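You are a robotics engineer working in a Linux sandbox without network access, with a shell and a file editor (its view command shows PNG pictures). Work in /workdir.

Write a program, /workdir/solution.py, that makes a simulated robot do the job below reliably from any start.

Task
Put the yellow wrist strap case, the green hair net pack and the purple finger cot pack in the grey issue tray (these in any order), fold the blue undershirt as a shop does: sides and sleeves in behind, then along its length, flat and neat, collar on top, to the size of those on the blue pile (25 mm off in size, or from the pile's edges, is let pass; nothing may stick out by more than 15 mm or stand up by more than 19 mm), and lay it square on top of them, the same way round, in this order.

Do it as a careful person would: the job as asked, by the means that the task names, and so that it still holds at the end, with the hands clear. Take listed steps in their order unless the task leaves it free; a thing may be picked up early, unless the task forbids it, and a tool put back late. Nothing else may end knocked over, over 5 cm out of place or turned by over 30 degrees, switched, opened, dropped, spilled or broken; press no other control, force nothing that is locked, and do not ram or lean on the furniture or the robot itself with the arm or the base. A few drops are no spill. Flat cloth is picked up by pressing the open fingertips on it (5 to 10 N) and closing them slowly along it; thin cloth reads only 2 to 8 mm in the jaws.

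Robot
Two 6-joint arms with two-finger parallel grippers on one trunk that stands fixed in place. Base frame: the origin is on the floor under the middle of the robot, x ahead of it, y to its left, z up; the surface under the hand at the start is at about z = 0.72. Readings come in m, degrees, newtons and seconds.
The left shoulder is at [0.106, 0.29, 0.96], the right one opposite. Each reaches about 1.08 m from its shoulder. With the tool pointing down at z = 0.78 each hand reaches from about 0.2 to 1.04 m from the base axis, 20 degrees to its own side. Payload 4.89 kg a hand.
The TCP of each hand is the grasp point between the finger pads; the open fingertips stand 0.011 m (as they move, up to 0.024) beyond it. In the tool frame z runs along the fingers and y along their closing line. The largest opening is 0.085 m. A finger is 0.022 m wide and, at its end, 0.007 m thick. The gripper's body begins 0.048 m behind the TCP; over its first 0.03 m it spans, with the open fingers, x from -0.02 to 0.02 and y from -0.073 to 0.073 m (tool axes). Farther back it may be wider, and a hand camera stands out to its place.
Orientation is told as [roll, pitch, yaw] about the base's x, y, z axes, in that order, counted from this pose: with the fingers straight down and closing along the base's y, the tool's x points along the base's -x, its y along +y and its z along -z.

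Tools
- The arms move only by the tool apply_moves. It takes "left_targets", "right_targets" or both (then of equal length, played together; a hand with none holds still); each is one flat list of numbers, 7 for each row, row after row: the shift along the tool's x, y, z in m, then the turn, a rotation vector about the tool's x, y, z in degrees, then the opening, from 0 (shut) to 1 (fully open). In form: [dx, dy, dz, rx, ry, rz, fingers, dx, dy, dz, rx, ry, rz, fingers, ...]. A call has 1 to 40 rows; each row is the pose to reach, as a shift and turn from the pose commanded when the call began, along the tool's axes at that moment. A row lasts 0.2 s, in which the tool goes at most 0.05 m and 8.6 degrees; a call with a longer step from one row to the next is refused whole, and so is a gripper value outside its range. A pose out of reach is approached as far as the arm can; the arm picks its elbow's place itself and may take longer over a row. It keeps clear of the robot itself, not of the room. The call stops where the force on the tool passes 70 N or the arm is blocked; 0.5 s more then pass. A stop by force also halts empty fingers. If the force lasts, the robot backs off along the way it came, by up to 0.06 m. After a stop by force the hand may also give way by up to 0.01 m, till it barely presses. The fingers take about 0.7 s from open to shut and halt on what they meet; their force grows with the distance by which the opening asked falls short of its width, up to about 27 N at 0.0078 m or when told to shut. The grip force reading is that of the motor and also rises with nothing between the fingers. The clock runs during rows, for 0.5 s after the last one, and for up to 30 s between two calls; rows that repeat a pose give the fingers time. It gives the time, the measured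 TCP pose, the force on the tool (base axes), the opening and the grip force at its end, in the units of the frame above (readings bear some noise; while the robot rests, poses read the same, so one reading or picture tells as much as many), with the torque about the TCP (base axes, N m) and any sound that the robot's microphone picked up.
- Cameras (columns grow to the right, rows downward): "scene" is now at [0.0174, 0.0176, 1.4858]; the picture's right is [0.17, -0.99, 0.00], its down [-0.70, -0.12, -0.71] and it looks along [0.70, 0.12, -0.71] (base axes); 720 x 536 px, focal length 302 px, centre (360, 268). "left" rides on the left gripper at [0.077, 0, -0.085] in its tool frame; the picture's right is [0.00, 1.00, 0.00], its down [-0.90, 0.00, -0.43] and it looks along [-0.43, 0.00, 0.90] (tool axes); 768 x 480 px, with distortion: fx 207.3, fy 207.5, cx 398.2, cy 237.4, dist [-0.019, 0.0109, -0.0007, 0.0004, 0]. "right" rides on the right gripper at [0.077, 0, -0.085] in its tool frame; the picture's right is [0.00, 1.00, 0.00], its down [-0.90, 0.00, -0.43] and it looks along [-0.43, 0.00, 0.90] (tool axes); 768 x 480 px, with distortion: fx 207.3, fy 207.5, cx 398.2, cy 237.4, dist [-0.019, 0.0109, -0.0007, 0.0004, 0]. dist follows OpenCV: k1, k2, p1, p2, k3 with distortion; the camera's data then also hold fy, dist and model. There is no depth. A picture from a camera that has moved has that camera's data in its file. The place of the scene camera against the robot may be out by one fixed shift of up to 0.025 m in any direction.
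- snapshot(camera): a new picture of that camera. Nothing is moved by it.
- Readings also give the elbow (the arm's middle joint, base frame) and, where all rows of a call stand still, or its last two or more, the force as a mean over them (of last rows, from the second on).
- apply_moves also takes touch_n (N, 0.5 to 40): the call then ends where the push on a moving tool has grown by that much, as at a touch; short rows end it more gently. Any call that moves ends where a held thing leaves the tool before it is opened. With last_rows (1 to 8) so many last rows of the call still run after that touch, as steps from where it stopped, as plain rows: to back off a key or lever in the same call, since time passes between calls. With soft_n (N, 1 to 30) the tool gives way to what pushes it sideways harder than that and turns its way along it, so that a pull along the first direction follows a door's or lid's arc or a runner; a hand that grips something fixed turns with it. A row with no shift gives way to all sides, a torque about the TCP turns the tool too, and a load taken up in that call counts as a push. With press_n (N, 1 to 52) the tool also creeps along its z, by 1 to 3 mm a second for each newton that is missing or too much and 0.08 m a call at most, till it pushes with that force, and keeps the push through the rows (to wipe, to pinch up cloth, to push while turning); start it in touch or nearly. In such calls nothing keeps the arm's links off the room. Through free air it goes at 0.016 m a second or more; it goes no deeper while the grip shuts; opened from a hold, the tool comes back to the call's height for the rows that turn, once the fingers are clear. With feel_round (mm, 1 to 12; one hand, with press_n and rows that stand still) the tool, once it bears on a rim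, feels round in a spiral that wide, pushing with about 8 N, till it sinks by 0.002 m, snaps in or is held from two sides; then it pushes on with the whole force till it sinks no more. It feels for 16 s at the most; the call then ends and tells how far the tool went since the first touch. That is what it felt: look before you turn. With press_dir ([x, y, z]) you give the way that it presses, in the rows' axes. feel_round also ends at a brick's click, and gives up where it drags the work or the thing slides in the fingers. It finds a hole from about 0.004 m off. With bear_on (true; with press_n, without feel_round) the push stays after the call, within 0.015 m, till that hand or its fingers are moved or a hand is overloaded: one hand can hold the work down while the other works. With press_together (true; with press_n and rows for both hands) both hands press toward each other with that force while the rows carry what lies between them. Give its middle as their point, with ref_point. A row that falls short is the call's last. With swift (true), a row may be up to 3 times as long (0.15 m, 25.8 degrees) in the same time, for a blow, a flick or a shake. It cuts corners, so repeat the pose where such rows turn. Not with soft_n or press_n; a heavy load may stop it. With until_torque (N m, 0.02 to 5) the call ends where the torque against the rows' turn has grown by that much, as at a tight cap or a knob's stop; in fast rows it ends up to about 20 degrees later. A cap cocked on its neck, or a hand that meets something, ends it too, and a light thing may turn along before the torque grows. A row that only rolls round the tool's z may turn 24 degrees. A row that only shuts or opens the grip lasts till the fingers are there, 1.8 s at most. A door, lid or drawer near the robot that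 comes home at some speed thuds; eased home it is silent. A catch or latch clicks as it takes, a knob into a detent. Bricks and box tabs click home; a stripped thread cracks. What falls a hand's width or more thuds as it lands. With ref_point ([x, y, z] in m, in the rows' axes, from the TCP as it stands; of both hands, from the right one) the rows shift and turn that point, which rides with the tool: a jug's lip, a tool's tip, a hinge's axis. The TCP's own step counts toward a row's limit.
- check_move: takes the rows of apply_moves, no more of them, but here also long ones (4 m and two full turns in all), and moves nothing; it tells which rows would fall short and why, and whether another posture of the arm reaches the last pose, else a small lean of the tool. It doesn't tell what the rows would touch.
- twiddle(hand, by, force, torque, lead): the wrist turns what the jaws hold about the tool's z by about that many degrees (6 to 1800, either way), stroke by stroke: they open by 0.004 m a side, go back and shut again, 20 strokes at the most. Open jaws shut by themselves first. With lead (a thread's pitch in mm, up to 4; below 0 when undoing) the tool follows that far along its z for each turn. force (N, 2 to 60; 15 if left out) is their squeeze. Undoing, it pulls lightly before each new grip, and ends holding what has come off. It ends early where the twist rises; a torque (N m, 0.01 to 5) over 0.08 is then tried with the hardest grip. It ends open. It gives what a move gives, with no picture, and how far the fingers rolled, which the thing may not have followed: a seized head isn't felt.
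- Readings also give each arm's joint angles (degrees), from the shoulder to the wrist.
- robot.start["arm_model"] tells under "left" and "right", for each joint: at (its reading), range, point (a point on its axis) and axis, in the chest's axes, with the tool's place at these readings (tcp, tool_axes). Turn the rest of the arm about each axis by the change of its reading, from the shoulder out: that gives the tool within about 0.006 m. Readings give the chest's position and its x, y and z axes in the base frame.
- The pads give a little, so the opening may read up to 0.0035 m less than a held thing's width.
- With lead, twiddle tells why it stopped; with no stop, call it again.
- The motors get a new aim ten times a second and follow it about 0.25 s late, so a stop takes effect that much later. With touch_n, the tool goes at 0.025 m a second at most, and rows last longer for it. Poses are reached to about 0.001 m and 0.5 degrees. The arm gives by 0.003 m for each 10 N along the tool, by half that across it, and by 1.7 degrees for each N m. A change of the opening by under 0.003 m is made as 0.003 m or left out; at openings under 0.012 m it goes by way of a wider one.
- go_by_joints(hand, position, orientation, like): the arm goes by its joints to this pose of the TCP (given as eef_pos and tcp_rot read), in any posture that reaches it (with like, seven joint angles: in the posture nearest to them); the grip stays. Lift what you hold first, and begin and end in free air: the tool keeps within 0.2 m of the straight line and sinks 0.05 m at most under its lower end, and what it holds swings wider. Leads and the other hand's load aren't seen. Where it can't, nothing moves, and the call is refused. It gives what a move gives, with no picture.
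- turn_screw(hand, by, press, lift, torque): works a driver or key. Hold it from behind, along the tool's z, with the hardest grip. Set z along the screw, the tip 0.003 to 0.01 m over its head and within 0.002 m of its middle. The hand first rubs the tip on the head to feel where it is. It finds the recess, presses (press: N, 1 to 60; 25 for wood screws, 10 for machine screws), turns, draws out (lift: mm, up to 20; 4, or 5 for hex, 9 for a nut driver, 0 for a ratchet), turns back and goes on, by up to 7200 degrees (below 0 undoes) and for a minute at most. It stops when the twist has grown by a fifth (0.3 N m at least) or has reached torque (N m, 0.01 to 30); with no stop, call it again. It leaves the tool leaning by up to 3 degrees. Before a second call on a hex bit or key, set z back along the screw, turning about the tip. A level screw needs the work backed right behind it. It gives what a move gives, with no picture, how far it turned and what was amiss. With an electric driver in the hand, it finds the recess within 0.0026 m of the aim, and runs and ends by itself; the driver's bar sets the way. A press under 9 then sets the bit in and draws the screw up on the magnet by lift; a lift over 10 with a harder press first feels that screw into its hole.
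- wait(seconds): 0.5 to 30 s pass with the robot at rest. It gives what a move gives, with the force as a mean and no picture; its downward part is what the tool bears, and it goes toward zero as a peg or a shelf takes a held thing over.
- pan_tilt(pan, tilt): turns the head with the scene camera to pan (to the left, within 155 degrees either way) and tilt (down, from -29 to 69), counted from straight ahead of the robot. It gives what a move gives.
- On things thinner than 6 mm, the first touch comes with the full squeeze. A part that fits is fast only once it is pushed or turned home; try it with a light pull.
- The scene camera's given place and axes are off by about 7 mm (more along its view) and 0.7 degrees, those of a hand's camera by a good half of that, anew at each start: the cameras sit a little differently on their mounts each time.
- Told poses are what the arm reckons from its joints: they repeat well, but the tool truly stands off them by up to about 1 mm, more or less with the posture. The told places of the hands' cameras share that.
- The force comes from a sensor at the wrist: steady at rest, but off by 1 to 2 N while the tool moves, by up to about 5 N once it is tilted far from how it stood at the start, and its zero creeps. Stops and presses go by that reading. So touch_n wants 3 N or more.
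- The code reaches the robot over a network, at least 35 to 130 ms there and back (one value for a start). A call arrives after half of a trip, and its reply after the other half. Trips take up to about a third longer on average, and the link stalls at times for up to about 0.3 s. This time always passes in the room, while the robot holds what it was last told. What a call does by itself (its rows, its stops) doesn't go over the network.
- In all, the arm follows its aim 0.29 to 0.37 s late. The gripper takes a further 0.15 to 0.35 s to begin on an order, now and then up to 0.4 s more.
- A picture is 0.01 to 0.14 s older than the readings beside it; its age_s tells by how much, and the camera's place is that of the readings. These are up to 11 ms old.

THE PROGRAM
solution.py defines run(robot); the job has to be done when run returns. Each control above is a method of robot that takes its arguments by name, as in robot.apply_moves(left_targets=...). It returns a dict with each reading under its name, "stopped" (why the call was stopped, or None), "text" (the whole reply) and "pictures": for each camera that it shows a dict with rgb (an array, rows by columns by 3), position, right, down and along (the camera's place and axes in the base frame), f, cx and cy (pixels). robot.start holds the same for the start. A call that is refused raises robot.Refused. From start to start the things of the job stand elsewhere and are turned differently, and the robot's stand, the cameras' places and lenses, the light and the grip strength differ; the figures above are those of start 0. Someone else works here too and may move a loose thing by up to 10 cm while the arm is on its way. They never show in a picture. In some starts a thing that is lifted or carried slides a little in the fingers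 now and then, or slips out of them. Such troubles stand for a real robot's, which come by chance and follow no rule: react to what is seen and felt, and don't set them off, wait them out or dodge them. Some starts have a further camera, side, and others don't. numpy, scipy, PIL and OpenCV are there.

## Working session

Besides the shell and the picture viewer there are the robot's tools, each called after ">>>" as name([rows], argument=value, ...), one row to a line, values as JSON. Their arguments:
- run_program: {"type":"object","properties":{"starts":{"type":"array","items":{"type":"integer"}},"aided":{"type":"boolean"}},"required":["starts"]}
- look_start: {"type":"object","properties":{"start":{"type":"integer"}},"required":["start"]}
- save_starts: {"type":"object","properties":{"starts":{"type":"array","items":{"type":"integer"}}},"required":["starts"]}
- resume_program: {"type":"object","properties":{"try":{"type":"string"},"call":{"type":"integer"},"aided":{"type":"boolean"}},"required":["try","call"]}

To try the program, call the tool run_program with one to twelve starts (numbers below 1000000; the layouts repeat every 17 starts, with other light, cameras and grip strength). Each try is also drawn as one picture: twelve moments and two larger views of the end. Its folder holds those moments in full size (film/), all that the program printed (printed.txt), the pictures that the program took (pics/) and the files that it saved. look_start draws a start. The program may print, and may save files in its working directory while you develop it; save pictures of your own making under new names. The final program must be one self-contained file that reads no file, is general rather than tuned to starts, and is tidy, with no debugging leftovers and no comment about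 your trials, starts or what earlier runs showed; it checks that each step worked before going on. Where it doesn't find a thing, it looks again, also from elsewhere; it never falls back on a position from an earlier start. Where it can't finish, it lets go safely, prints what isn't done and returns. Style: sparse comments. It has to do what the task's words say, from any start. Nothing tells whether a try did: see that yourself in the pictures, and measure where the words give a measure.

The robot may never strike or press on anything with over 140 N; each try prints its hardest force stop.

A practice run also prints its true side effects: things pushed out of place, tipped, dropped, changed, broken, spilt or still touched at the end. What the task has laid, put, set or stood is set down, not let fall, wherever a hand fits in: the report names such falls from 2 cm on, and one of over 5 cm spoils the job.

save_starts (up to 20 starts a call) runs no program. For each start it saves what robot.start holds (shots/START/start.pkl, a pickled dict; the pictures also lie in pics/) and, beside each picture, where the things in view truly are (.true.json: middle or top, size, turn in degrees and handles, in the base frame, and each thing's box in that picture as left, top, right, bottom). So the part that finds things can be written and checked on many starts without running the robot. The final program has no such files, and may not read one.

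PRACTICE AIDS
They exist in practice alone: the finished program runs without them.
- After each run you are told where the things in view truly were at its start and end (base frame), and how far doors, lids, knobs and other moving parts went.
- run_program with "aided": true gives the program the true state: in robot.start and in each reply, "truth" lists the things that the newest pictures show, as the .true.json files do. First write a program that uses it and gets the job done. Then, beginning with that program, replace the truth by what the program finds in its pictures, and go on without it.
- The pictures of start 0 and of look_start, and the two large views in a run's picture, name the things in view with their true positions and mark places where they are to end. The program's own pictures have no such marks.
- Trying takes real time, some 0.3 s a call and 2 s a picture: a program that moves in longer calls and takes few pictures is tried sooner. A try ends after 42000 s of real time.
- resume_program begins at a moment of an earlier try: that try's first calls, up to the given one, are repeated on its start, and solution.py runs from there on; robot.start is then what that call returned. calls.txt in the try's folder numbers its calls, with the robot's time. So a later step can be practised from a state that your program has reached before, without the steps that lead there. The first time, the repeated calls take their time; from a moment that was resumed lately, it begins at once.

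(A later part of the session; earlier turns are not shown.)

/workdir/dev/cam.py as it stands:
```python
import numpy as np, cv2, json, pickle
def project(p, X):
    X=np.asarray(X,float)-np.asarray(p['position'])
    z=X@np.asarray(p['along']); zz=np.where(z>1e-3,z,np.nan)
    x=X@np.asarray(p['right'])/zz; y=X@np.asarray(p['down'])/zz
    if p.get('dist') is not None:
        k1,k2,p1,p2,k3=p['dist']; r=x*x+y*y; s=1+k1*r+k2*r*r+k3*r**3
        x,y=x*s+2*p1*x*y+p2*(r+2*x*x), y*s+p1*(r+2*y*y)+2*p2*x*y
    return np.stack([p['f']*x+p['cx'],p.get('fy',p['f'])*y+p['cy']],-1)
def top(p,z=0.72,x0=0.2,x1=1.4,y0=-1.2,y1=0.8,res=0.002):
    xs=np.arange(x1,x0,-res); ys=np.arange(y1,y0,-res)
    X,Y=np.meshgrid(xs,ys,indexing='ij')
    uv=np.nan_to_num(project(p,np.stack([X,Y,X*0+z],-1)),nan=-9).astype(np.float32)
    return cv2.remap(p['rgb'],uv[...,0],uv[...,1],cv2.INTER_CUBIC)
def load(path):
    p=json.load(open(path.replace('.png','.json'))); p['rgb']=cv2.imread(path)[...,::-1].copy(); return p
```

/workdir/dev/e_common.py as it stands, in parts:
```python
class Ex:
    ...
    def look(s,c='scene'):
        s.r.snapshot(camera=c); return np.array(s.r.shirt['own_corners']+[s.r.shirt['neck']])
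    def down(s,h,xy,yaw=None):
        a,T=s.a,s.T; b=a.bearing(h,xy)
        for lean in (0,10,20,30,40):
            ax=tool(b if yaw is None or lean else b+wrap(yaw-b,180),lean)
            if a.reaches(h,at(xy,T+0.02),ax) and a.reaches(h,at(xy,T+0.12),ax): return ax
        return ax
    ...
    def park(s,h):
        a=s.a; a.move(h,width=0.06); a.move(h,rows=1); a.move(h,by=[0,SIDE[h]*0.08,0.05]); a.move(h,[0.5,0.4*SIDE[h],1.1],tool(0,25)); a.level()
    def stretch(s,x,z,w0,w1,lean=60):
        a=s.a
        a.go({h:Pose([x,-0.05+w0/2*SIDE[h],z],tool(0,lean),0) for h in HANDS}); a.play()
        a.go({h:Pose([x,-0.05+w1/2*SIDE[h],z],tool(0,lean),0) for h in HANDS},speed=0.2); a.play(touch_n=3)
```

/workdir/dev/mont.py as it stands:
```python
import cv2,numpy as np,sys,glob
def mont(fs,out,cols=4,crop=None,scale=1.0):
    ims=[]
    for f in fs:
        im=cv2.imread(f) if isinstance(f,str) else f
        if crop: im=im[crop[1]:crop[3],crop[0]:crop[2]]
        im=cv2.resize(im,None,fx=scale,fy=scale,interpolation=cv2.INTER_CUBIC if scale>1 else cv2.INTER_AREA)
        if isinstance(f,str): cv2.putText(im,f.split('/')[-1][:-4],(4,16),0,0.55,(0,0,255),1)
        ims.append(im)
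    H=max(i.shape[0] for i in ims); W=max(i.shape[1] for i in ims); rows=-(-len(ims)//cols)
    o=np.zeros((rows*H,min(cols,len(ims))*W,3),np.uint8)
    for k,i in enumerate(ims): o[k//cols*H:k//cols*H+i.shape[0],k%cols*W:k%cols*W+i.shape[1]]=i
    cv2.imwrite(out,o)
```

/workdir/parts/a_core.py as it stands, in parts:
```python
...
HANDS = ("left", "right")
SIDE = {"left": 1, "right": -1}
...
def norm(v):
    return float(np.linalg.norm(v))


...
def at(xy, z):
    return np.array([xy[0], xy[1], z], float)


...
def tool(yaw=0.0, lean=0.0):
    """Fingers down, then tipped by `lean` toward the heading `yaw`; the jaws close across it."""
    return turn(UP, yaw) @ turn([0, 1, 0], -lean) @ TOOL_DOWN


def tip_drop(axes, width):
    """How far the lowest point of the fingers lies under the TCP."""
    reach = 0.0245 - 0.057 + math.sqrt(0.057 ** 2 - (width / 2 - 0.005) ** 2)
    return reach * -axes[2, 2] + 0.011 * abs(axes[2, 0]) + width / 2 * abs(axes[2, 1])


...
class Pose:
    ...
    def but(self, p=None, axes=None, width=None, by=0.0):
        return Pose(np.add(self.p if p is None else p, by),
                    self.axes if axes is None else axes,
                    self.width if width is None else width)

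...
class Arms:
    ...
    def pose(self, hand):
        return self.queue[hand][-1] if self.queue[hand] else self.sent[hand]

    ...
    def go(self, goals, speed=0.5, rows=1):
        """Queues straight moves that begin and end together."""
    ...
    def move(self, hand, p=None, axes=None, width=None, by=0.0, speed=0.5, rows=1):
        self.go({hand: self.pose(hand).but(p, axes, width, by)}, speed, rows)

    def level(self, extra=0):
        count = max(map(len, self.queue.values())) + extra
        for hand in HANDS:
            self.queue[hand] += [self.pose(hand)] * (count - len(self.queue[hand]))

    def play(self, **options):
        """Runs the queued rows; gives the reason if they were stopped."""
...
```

View /workdir/v/a.png

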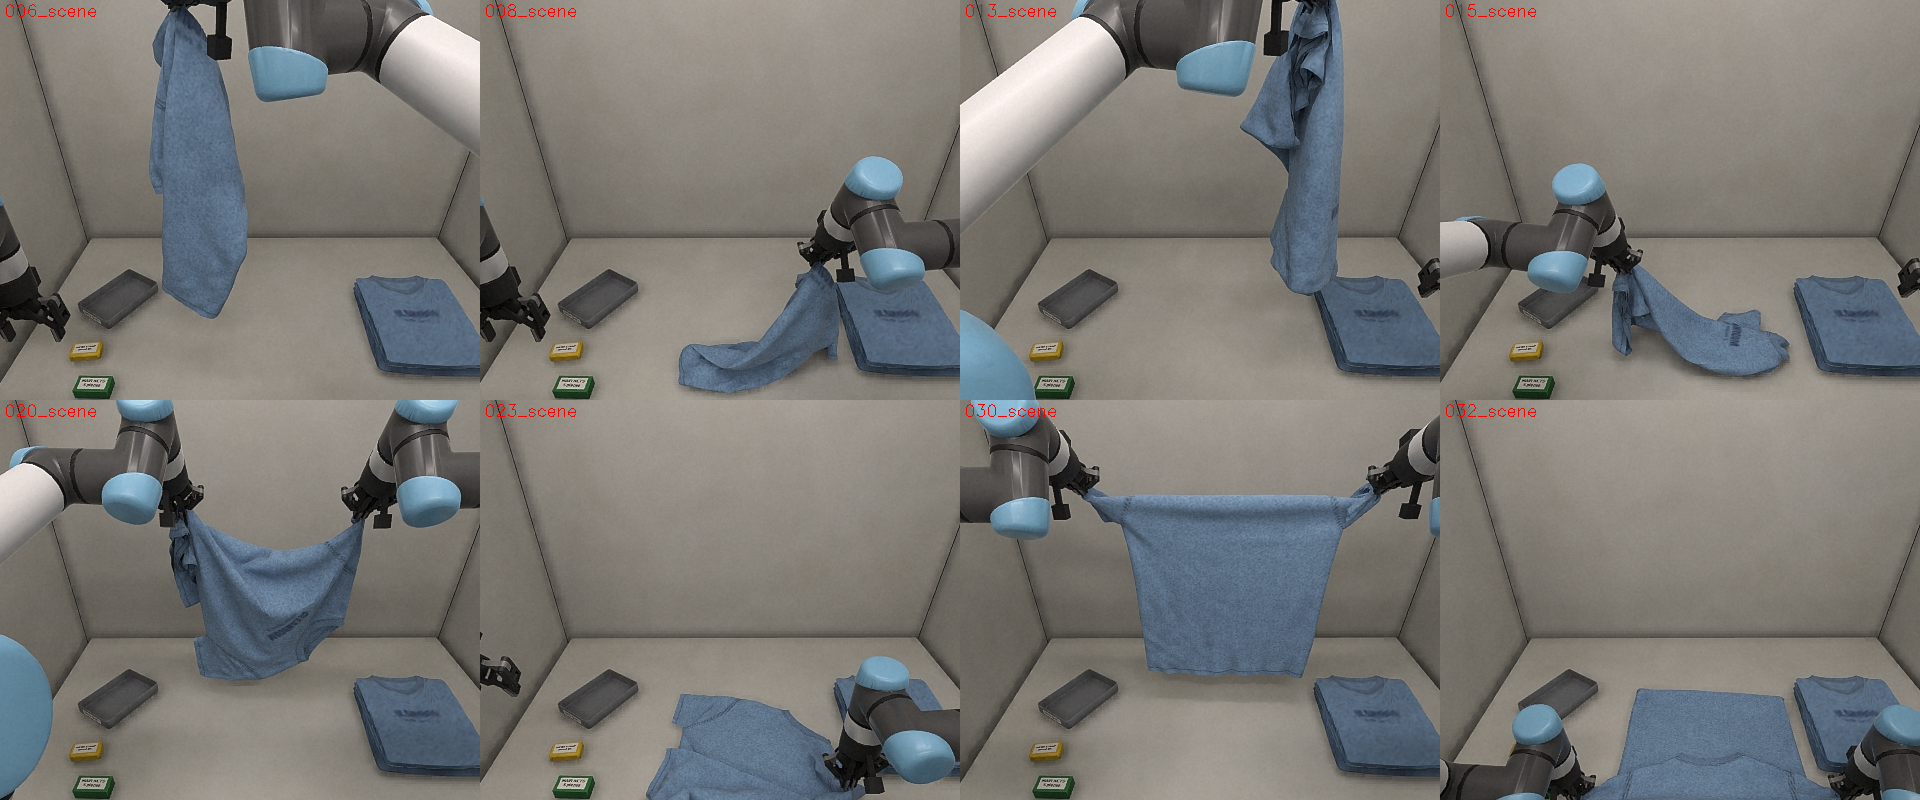

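View /workdir/v/b.png

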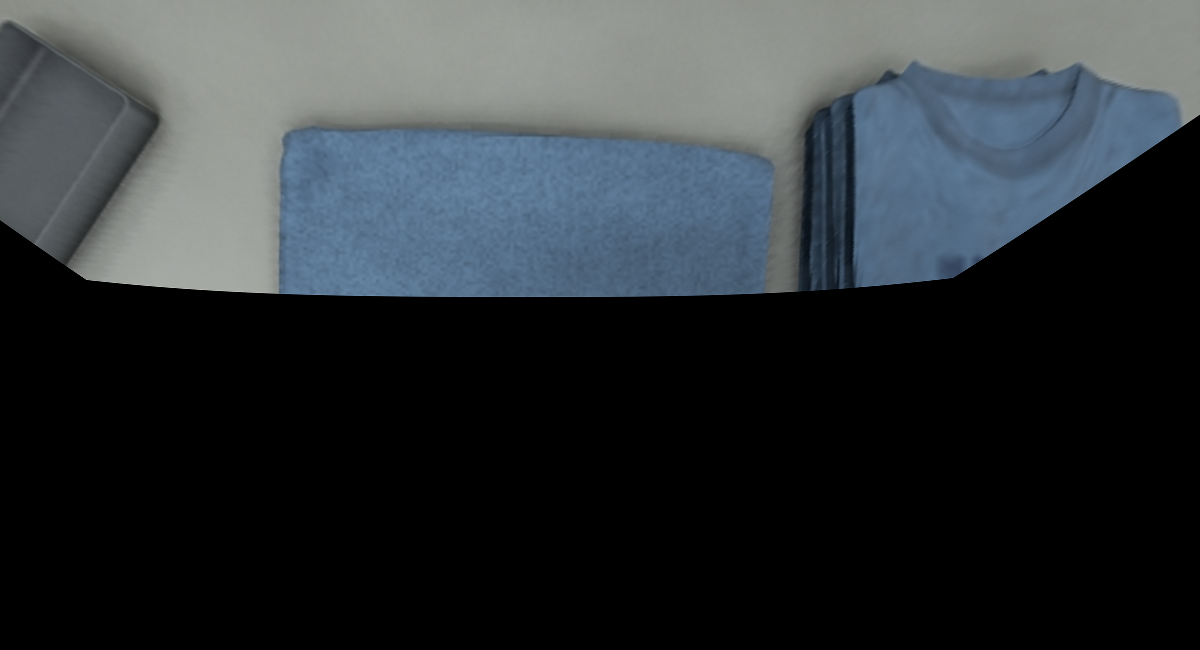

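```bash
cd /workdir/dev; cat >> cam.py <<'E'
def grid(im,x1,y1,res,step=0.1):
    im=im.copy(); H,W=im.shape[:2]
    for k in range(-30,30):
        r=int(round((x1-k*step)/res)); c=int(round((y1-k*step)/res))
        if 0<=r<H: im[r,::4]=(255,0,0); cv2.putText(im,f'{k*step:.2f}',(2,r-2),0,0.4,(255,0,0),1)
        if 0<=c<W: im[::4,c]=(255,0,0); cv2.putText(im,f'{k*step:.2f}',(c+2,12),0,0.4,(255,0,0),1)
    return im
def front(p,x,z0,z1,y0,y1,res):
    Z,Y=np.meshgrid(np.arange(z1,z0,-res),np.arange(y1,y0,-res),indexing='ij')
    uv=np.nan_to_num(project(p,np.stack([Y*0+x,Y,Z],-1)),nan=-9).astype(np.float32)
    return cv2.remap(p['rgb'],uv[...,0],uv[...,1],cv2.INTER_CUBIC)
E
python3 -c "
from mont import *
from cam import *
d='../runs/004_start4/pics/'
a=grid(top(load(d+'023_scene.png'),z=0.724,x0=0.35,x1=1.05,y0=-0.5,y1=0.4,res=0.001),1.05,0.4,0.001)
b=grid(front(load(d+'020_scene.png'),0.89,0.7,1.4,-0.5,0.4,0.001),1.4,0.4,0.001)
c=grid(front(load(d+'030_scene.png'),0.87,0.75,1.45,-0.5,0.4,0.001),1.45,0.4,0.001)
e=grid(top(load(sorted(glob.glob(d+'*scene.png'))[-1]),z=0.724,x0=0.35,x1=1.05,y0=-0.5,y1=0.4,res=0.001),1.05,0.4,0.001)
mont([i[...,::-1] for i in (a,b,c,e)],'../v/a.png',2)
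"
```

```text
(no output)
```

View /workdir/v/a.png

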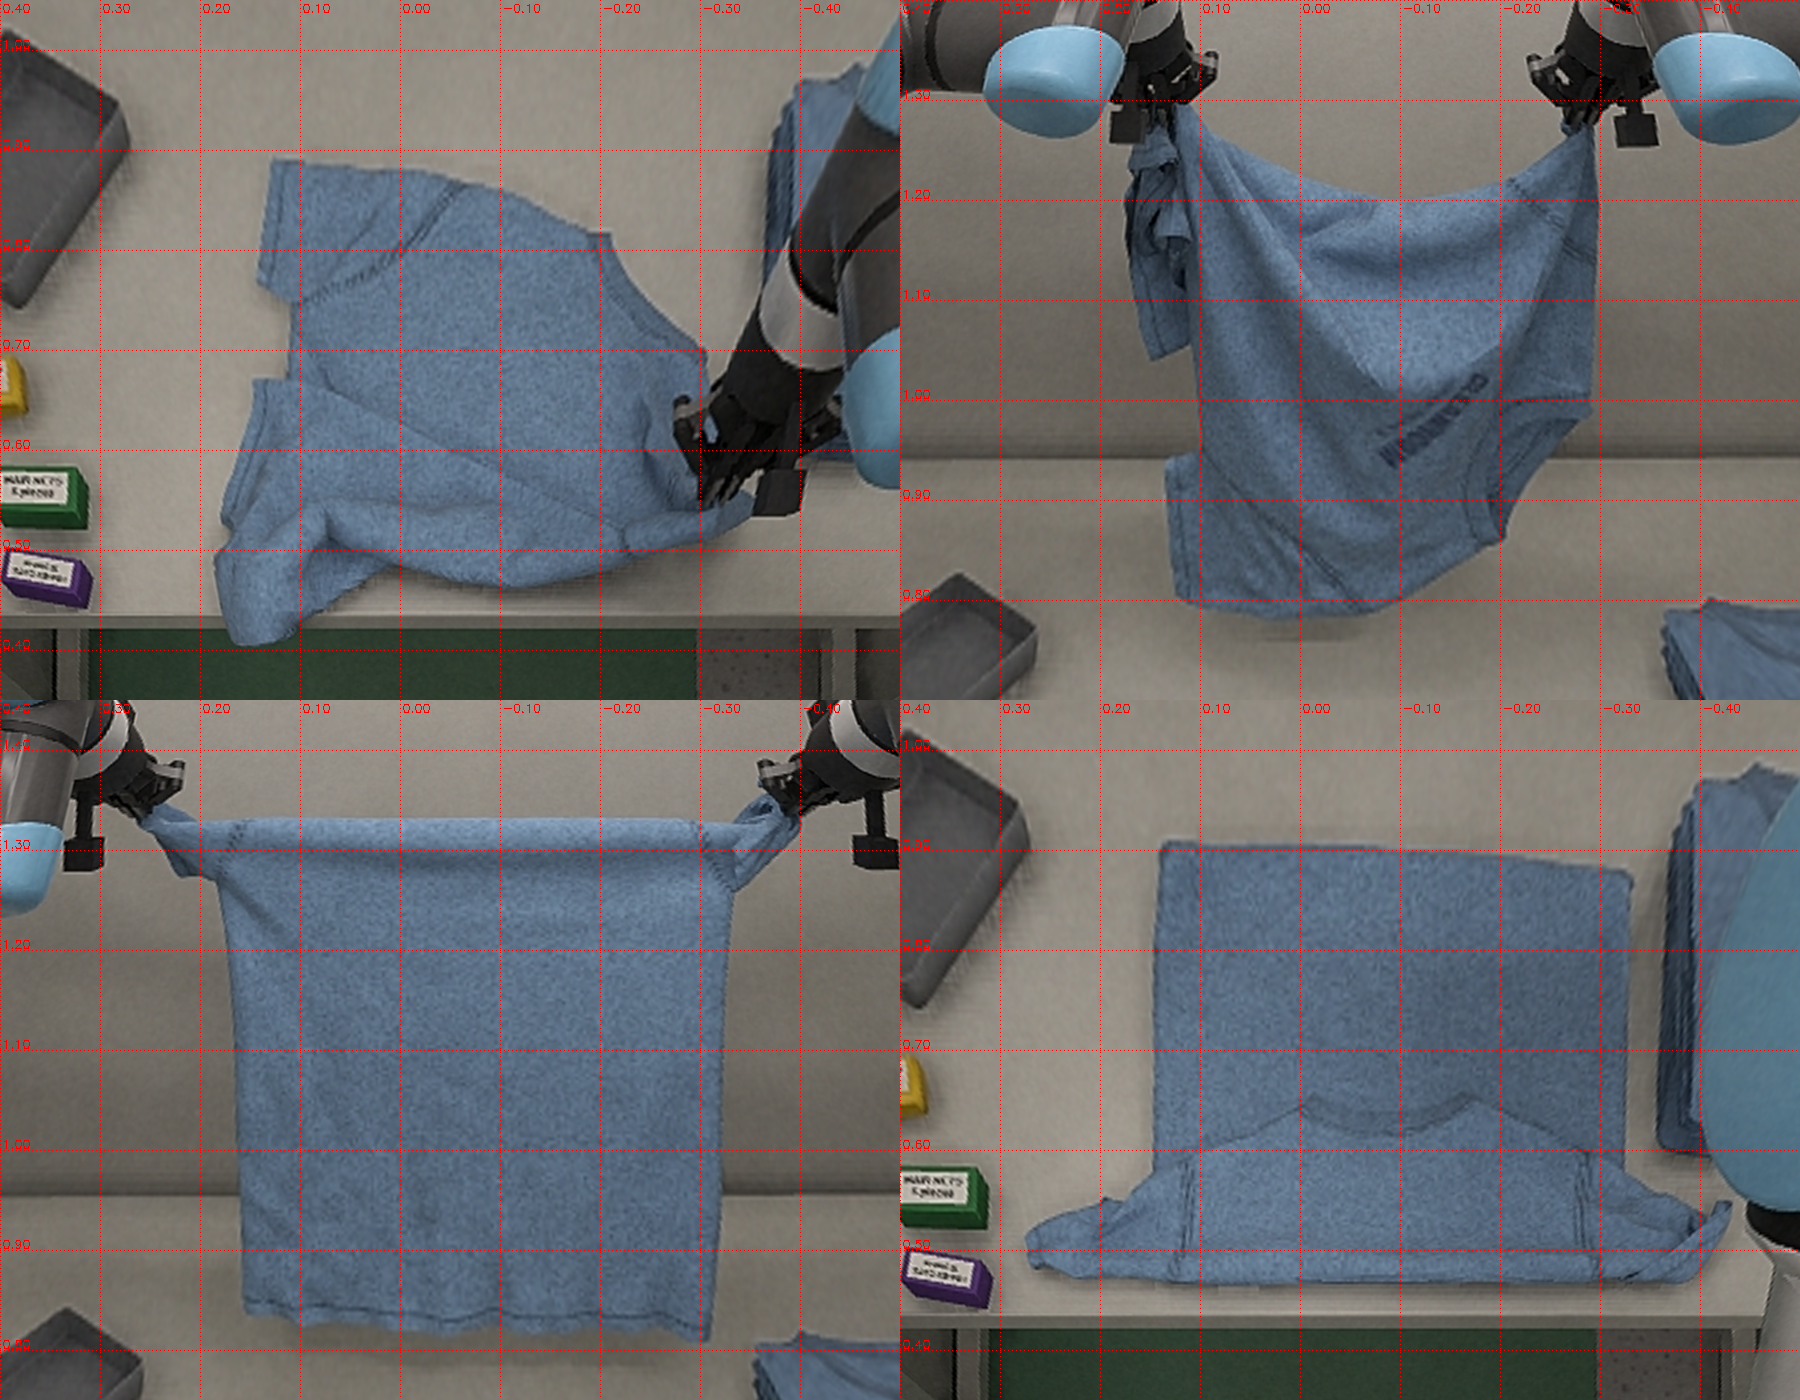

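```bash
cd /workdir && cat >> dev/e_common.py <<'E'
    def pinch2(s,pts,w=0.035,dz=0.0015,rows=4):
        a,T=s.a,s.T; ax={h:(v[1] if isinstance(v[1],np.ndarray) else s.down(h,*v)) for h,v in pts.items()}
        P=lambda h,w,z=0: Pose(at(pts[h][0],T+dz+z+tip_drop(ax[h],w)),ax[h],w)
        a.go({h:P(h,w,0.07) for h in pts}); a.go({h:P(h,w,0.01) for h in pts},speed=0.2); a.go({h:P(h,w) for h in pts},rows=2); a.play()
        for k in range(rows): a.go({h:P(h,w*(1-(k+1)/rows)) for h in pts})
        a.play()
E
cat > dev/e3.py <<'E'

def run(robot):
    e=Ex(robot); a=e.a; T=e.T; robot=e.r
    a.move('right',[0.46,-0.25,0.77]); e.park('right'); a.play(); c=e.look()
    e.pinch2({'left':(np.array([0.845,-0.075]),20),'right':(np.array([0.575,-0.295]),90)})
    a.go({h:a.pose(h).but(by=[0,0,0.15]) for h in HANDS})
    e.stretch(0.7,1.38,0.33,0.45,lean=45); e.look()
    w=norm(a.pose('left').p-a.pose('right').p)-0.015
    G=lambda x,z,l: {h:Pose([x,0.0+w/2*SIDE[h],z],tool(0,l),0) for h in HANDS}
    a.go(G(0.7,1.38,60)); a.level(2)
    a.go(G(0.97,1.35,75),speed=0.7)
    a.go(G(0.95,1.22,65),speed=0.7)
    a.go(G(0.65,0.92,30),speed=0.45)
    a.go(G(0.46,0.77,0),speed=0.24); a.play(); e.look()
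    a.go({h:a.pose(h).but(width=0.05) for h in HANDS}); a.go({h:a.pose(h).but(by=[-0.05,0,0.08]) for h in HANDS})
    a.go({h:Pose([0.45,0.4*SIDE[h],1.15],tool(-SIDE[h]*30,5),0.085) for h in HANDS}); a.play(); e.look(); e.look('right'); e.look('left')
E
cat parts/a_core.py parts/dbg.py dev/e_common.py dev/e3.py > solution.py
```

```text
(no output)
```

>>> resume_program(try="004_start4", call=19, aided=true)

```text
start 4: the program ran to its end; ended at 74 s after 13 calls; force stops 0; side effects: none; picture: runs/005_start4/film.png
truly, at the start (base frame, m): yellow wrist strap case middle [0.678, 0.432, 0.733], turned -84.0 degrees; tray top [0.888, 0.401, 0.724], turned -123.0 degrees; green hair net pack middle [0.568, 0.374, 0.735], turned -91.0 degrees; purple finger cot pack middle [0.488, 0.367, 0.735], turned 80.0 degrees; blue undershirt middle [0.69, -0.026, 0.759], its own corners (two of the hem, then the upper outer ends) [[0.561, 0.005, 0.722], [0.642, -0.012, 0.722], [0.684, -0.096, 0.721], [0.598, 0.086, 0.721]], the middle of its top edge [0.811, -0.023, 0.722], 14% lying open
truly, at the end (base frame, m): yellow wrist strap case middle [0.678, 0.432, 0.733], turned -84.0 degrees; tray top [0.888, 0.401, 0.724], turned -123.0 degrees; green hair net pack middle [0.568, 0.374, 0.735], turned -91.0 degrees; purple finger cot pack middle [0.488, 0.367, 0.735], turned 80.0 degrees; blue undershirt middle [0.626, 0.024, 0.723], its own corners (two of the hem, then the upper outer ends) [[0.676, -0.203, 0.726], [0.666, 0.249, 0.722], [0.599, 0.189, 0.745], [0.571, -0.219, 0.721]], the middle of its top edge [0.426, 0.02, 0.619], 53% lying open
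] w0.0351 g0.0 |r [0.5756, -0.2943, 0.7461] F[-1.2, 0.2, 2.5] w0.0349 g0.1 
#4 [73s t=60.3] 4 |l [0.8444, -0.0772, 0.7502] F[-0.6, -0.7, 1.0] w0.0032 g21.4 |r [0.5753, -0.2944, 0.7471] F[1.2, 0.6, 2.8] w0.0024 g15.2 
#5 [114s t=63.4] 8 swift=True |l [0.6981, 0.1138, 1.3805] F[1.1, -0.4, -1.1] w0.0032 g20.9 |r [0.701, -0.2155, 1.3799] F[0.2, 0.1, -1.0] w0.0024 g15.2 
#6 [134s t=65.2] 2 touch_n=3 |l [0.6986, 0.1311, 1.3806] F[0.9, -2.8, -0.7] w0.0032 g20.7 |r [0.7016, -0.2329, 1.3799] F[0.5, 2.6, -1.1] w0.0024 g15.7 STOP stopped in row 1 (left hand): the force on the tool changed by as much as was asked; the commanded pose now li
#7 [136s t=None] snap scene {'corners': [[0.687, -0.242, 0.84], [0.784, -0.261, 1.185], [0.787, 0.133, 1.165], [0.696, 0.19, 1.098]], 'top_z': 1.386, 'own_corners': [[0.685, -0.23, 0.744], [0.693, 0.157, 0.756], [0.79, 0.106, 1.195], [0.735, -0.276, 1.222]], 'lies_open': 0.11, 'neck': [0.753, -0.038, 1.364]}
#8 [195s t=70.3] 17 swift=True |l [0.4619, 0.1757, 0.7693] F[0.6, -1.9, 0.0] w0.0032 g20.7 |r [0.4584, -0.1746, 0.7707] F[0.3, 1.9, -0.1] w0.0024 g15.6 
#9 [197s t=None] snap scene {'corners': [[0.464, -0.21, 0.74], [0.832, -0.203, 0.725], [0.807, 0.246, 0.729], [0.449, 0.204, 0.737]], 'top_z': 0.767, 'own_corners': [[0.677, -0.203, 0.726], [0.666, 0.249, 0.722], [0.599, 0.194, 0.746], [0.576, -0.219, 0.721]], 'lies_open': 0.52, 'neck': [0.494, 0.014, 0.742]}
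#10 [225s t=73.5] 6 swift=True |l [0.4513, 0.4024, 1.149] F[0.1, -0.7, -0.5] w0.0853 g0.0 |r [0.4503, -0.4001, 1.1501] F[-0.6, -0.4, -0.4] w0.0853 g0.2 
#11 [226s t=None] snap scene {'corners': [[0.452, -0.199, 0.714], [0.831, -0.203, 0.724], [0.808, 0.246, 0.729], [0.454, 0.214, 0.717]], 'top_z': 0.767, 'own_corners': [[0.676, -0.203, 0.726], [0.666, 0.249, 0.722], [0.599, 0.189, 0.745], [0.571, -0.219, 0.721]], 'lies_open': 0.52, 'neck': [0.453, 0.02, 0.615]}
#12 [227s t=None] snap right {'corners': [[0.454, -0.201, 0.729], [0.831, -0.203, 0.724], [0.808, 0.246, 0.729], [0.453, 0.214, 0.717]], 'top_z': 0.767, 'own_corners': [[0.676, -0.203, 0.726], [0.666, 0.249, 0.722], [0.599, 0.189, 0.745], [0.571, -0.219, 0.721]], 'lies_open': 0.52, 'neck': [0.434, 0.02, 0.617]}
#13 [229s t=None] snap left {'corners': [[0.453, -0.202, 0.729], [0.831, -0.203, 0.724], [0.808, 0.246, 0.729], [0.453, 0.214, 0.717]], 'top_z': 0.767, 'own_corners': [[0.676, -0.203, 0.726], [0.666, 0.249, 0.722], [0.599, 0.189, 0.745], [0.571, -0.219, 0.721]], 'lies_open': 0.53, 'neck': [0.423, 0.02, 0.62]}
```

```bash
cd /workdir; ls runs runs/005*/pics;  grep -v snap runs/005*/printed.txt | cut -c1-200
```

```text
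runs:
002_start0
003_start10
003_start11
003_start4
004_start10
004_start4
005_start4

runs/005_start4/pics:
026_scene.json
026_scene.png
028_scene.json
028_scene.png
034_scene.json
034_scene.png
037_scene.json
037_scene.png
039_scene.json
039_scene.png
040_right.json
040_right.png
041_left.json
041_left.png
wall 09:15:00
#1 [28s t=54.8] 7 swift=True |l [0.5, 0.4003, 1.1156] F[0.7, -0.4, -0.7] w0.0603 g0.1 |r [0.5006, -0.4003, 1.0994] F[-0.2, 0.6, -0.7] w0.0601 g0.0 
#3 [38s t=57.8] 11 swift=True |l [0.8441, -0.0773, 0.7489] F[1.6, -0.9, 1.2] w0.0351 g0.0 |r [0.5756, -0.2943, 0.7461] F[-1.2, 0.2, 2.5] w0.0349 g0.1 
#4 [73s t=60.3] 4 |l [0.8444, -0.0772, 0.7502] F[-0.6, -0.7, 1.0] w0.0032 g21.4 |r [0.5753, -0.2944, 0.7471] F[1.2, 0.6, 2.8] w0.0024 g15.2 
#5 [114s t=63.4] 8 swift=True |l [0.6981, 0.1138, 1.3805] F[1.1, -0.4, -1.1] w0.0032 g20.9 |r [0.701, -0.2155, 1.3799] F[0.2, 0.1, -1.0] w0.0024 g15.2 
#6 [134s t=65.2] 2 touch_n=3 |l [0.6986, 0.1311, 1.3806] F[0.9, -2.8, -0.7] w0.0032 g20.7 |r [0.7016, -0.2329, 1.3799] F[0.5, 2.6, -1.1] w0.0024 g15.7 STOP stopped in row 1 (left hand): the force on t
#8 [195s t=70.3] 17 swift=True |l [0.4619, 0.1757, 0.7693] F[0.6, -1.9, 0.0] w0.0032 g20.7 |r [0.4584, -0.1746, 0.7707] F[0.3, 1.9, -0.1] w0.0024 g15.6 
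#10 [225s t=73.5] 6 swift=True |l [0.4513, 0.4024, 1.149] F[0.1, -0.7, -0.5] w0.0853 g0.0 |r [0.4503, -0.4001, 1.1501] F[-0.6, -0.4, -0.4] w0.0853 g0.2 
```

```bash
cd /workdir/dev; python3 -c "
from mont import *
d='../runs/005_start4/'
mont([d+'pics/%s_scene.png'%i for i in ('028','034','037','039')],'../v/a.png',4,(120,40,600,520))
"; tail -16 ../runs/005_start4/calls.txt | head -5
```

```text
17 46.1 s snapshot
18 51.4 s apply_moves
19 51.5 s snapshot
20 54.8 s apply_moves
21 54.9 s snapshot
```

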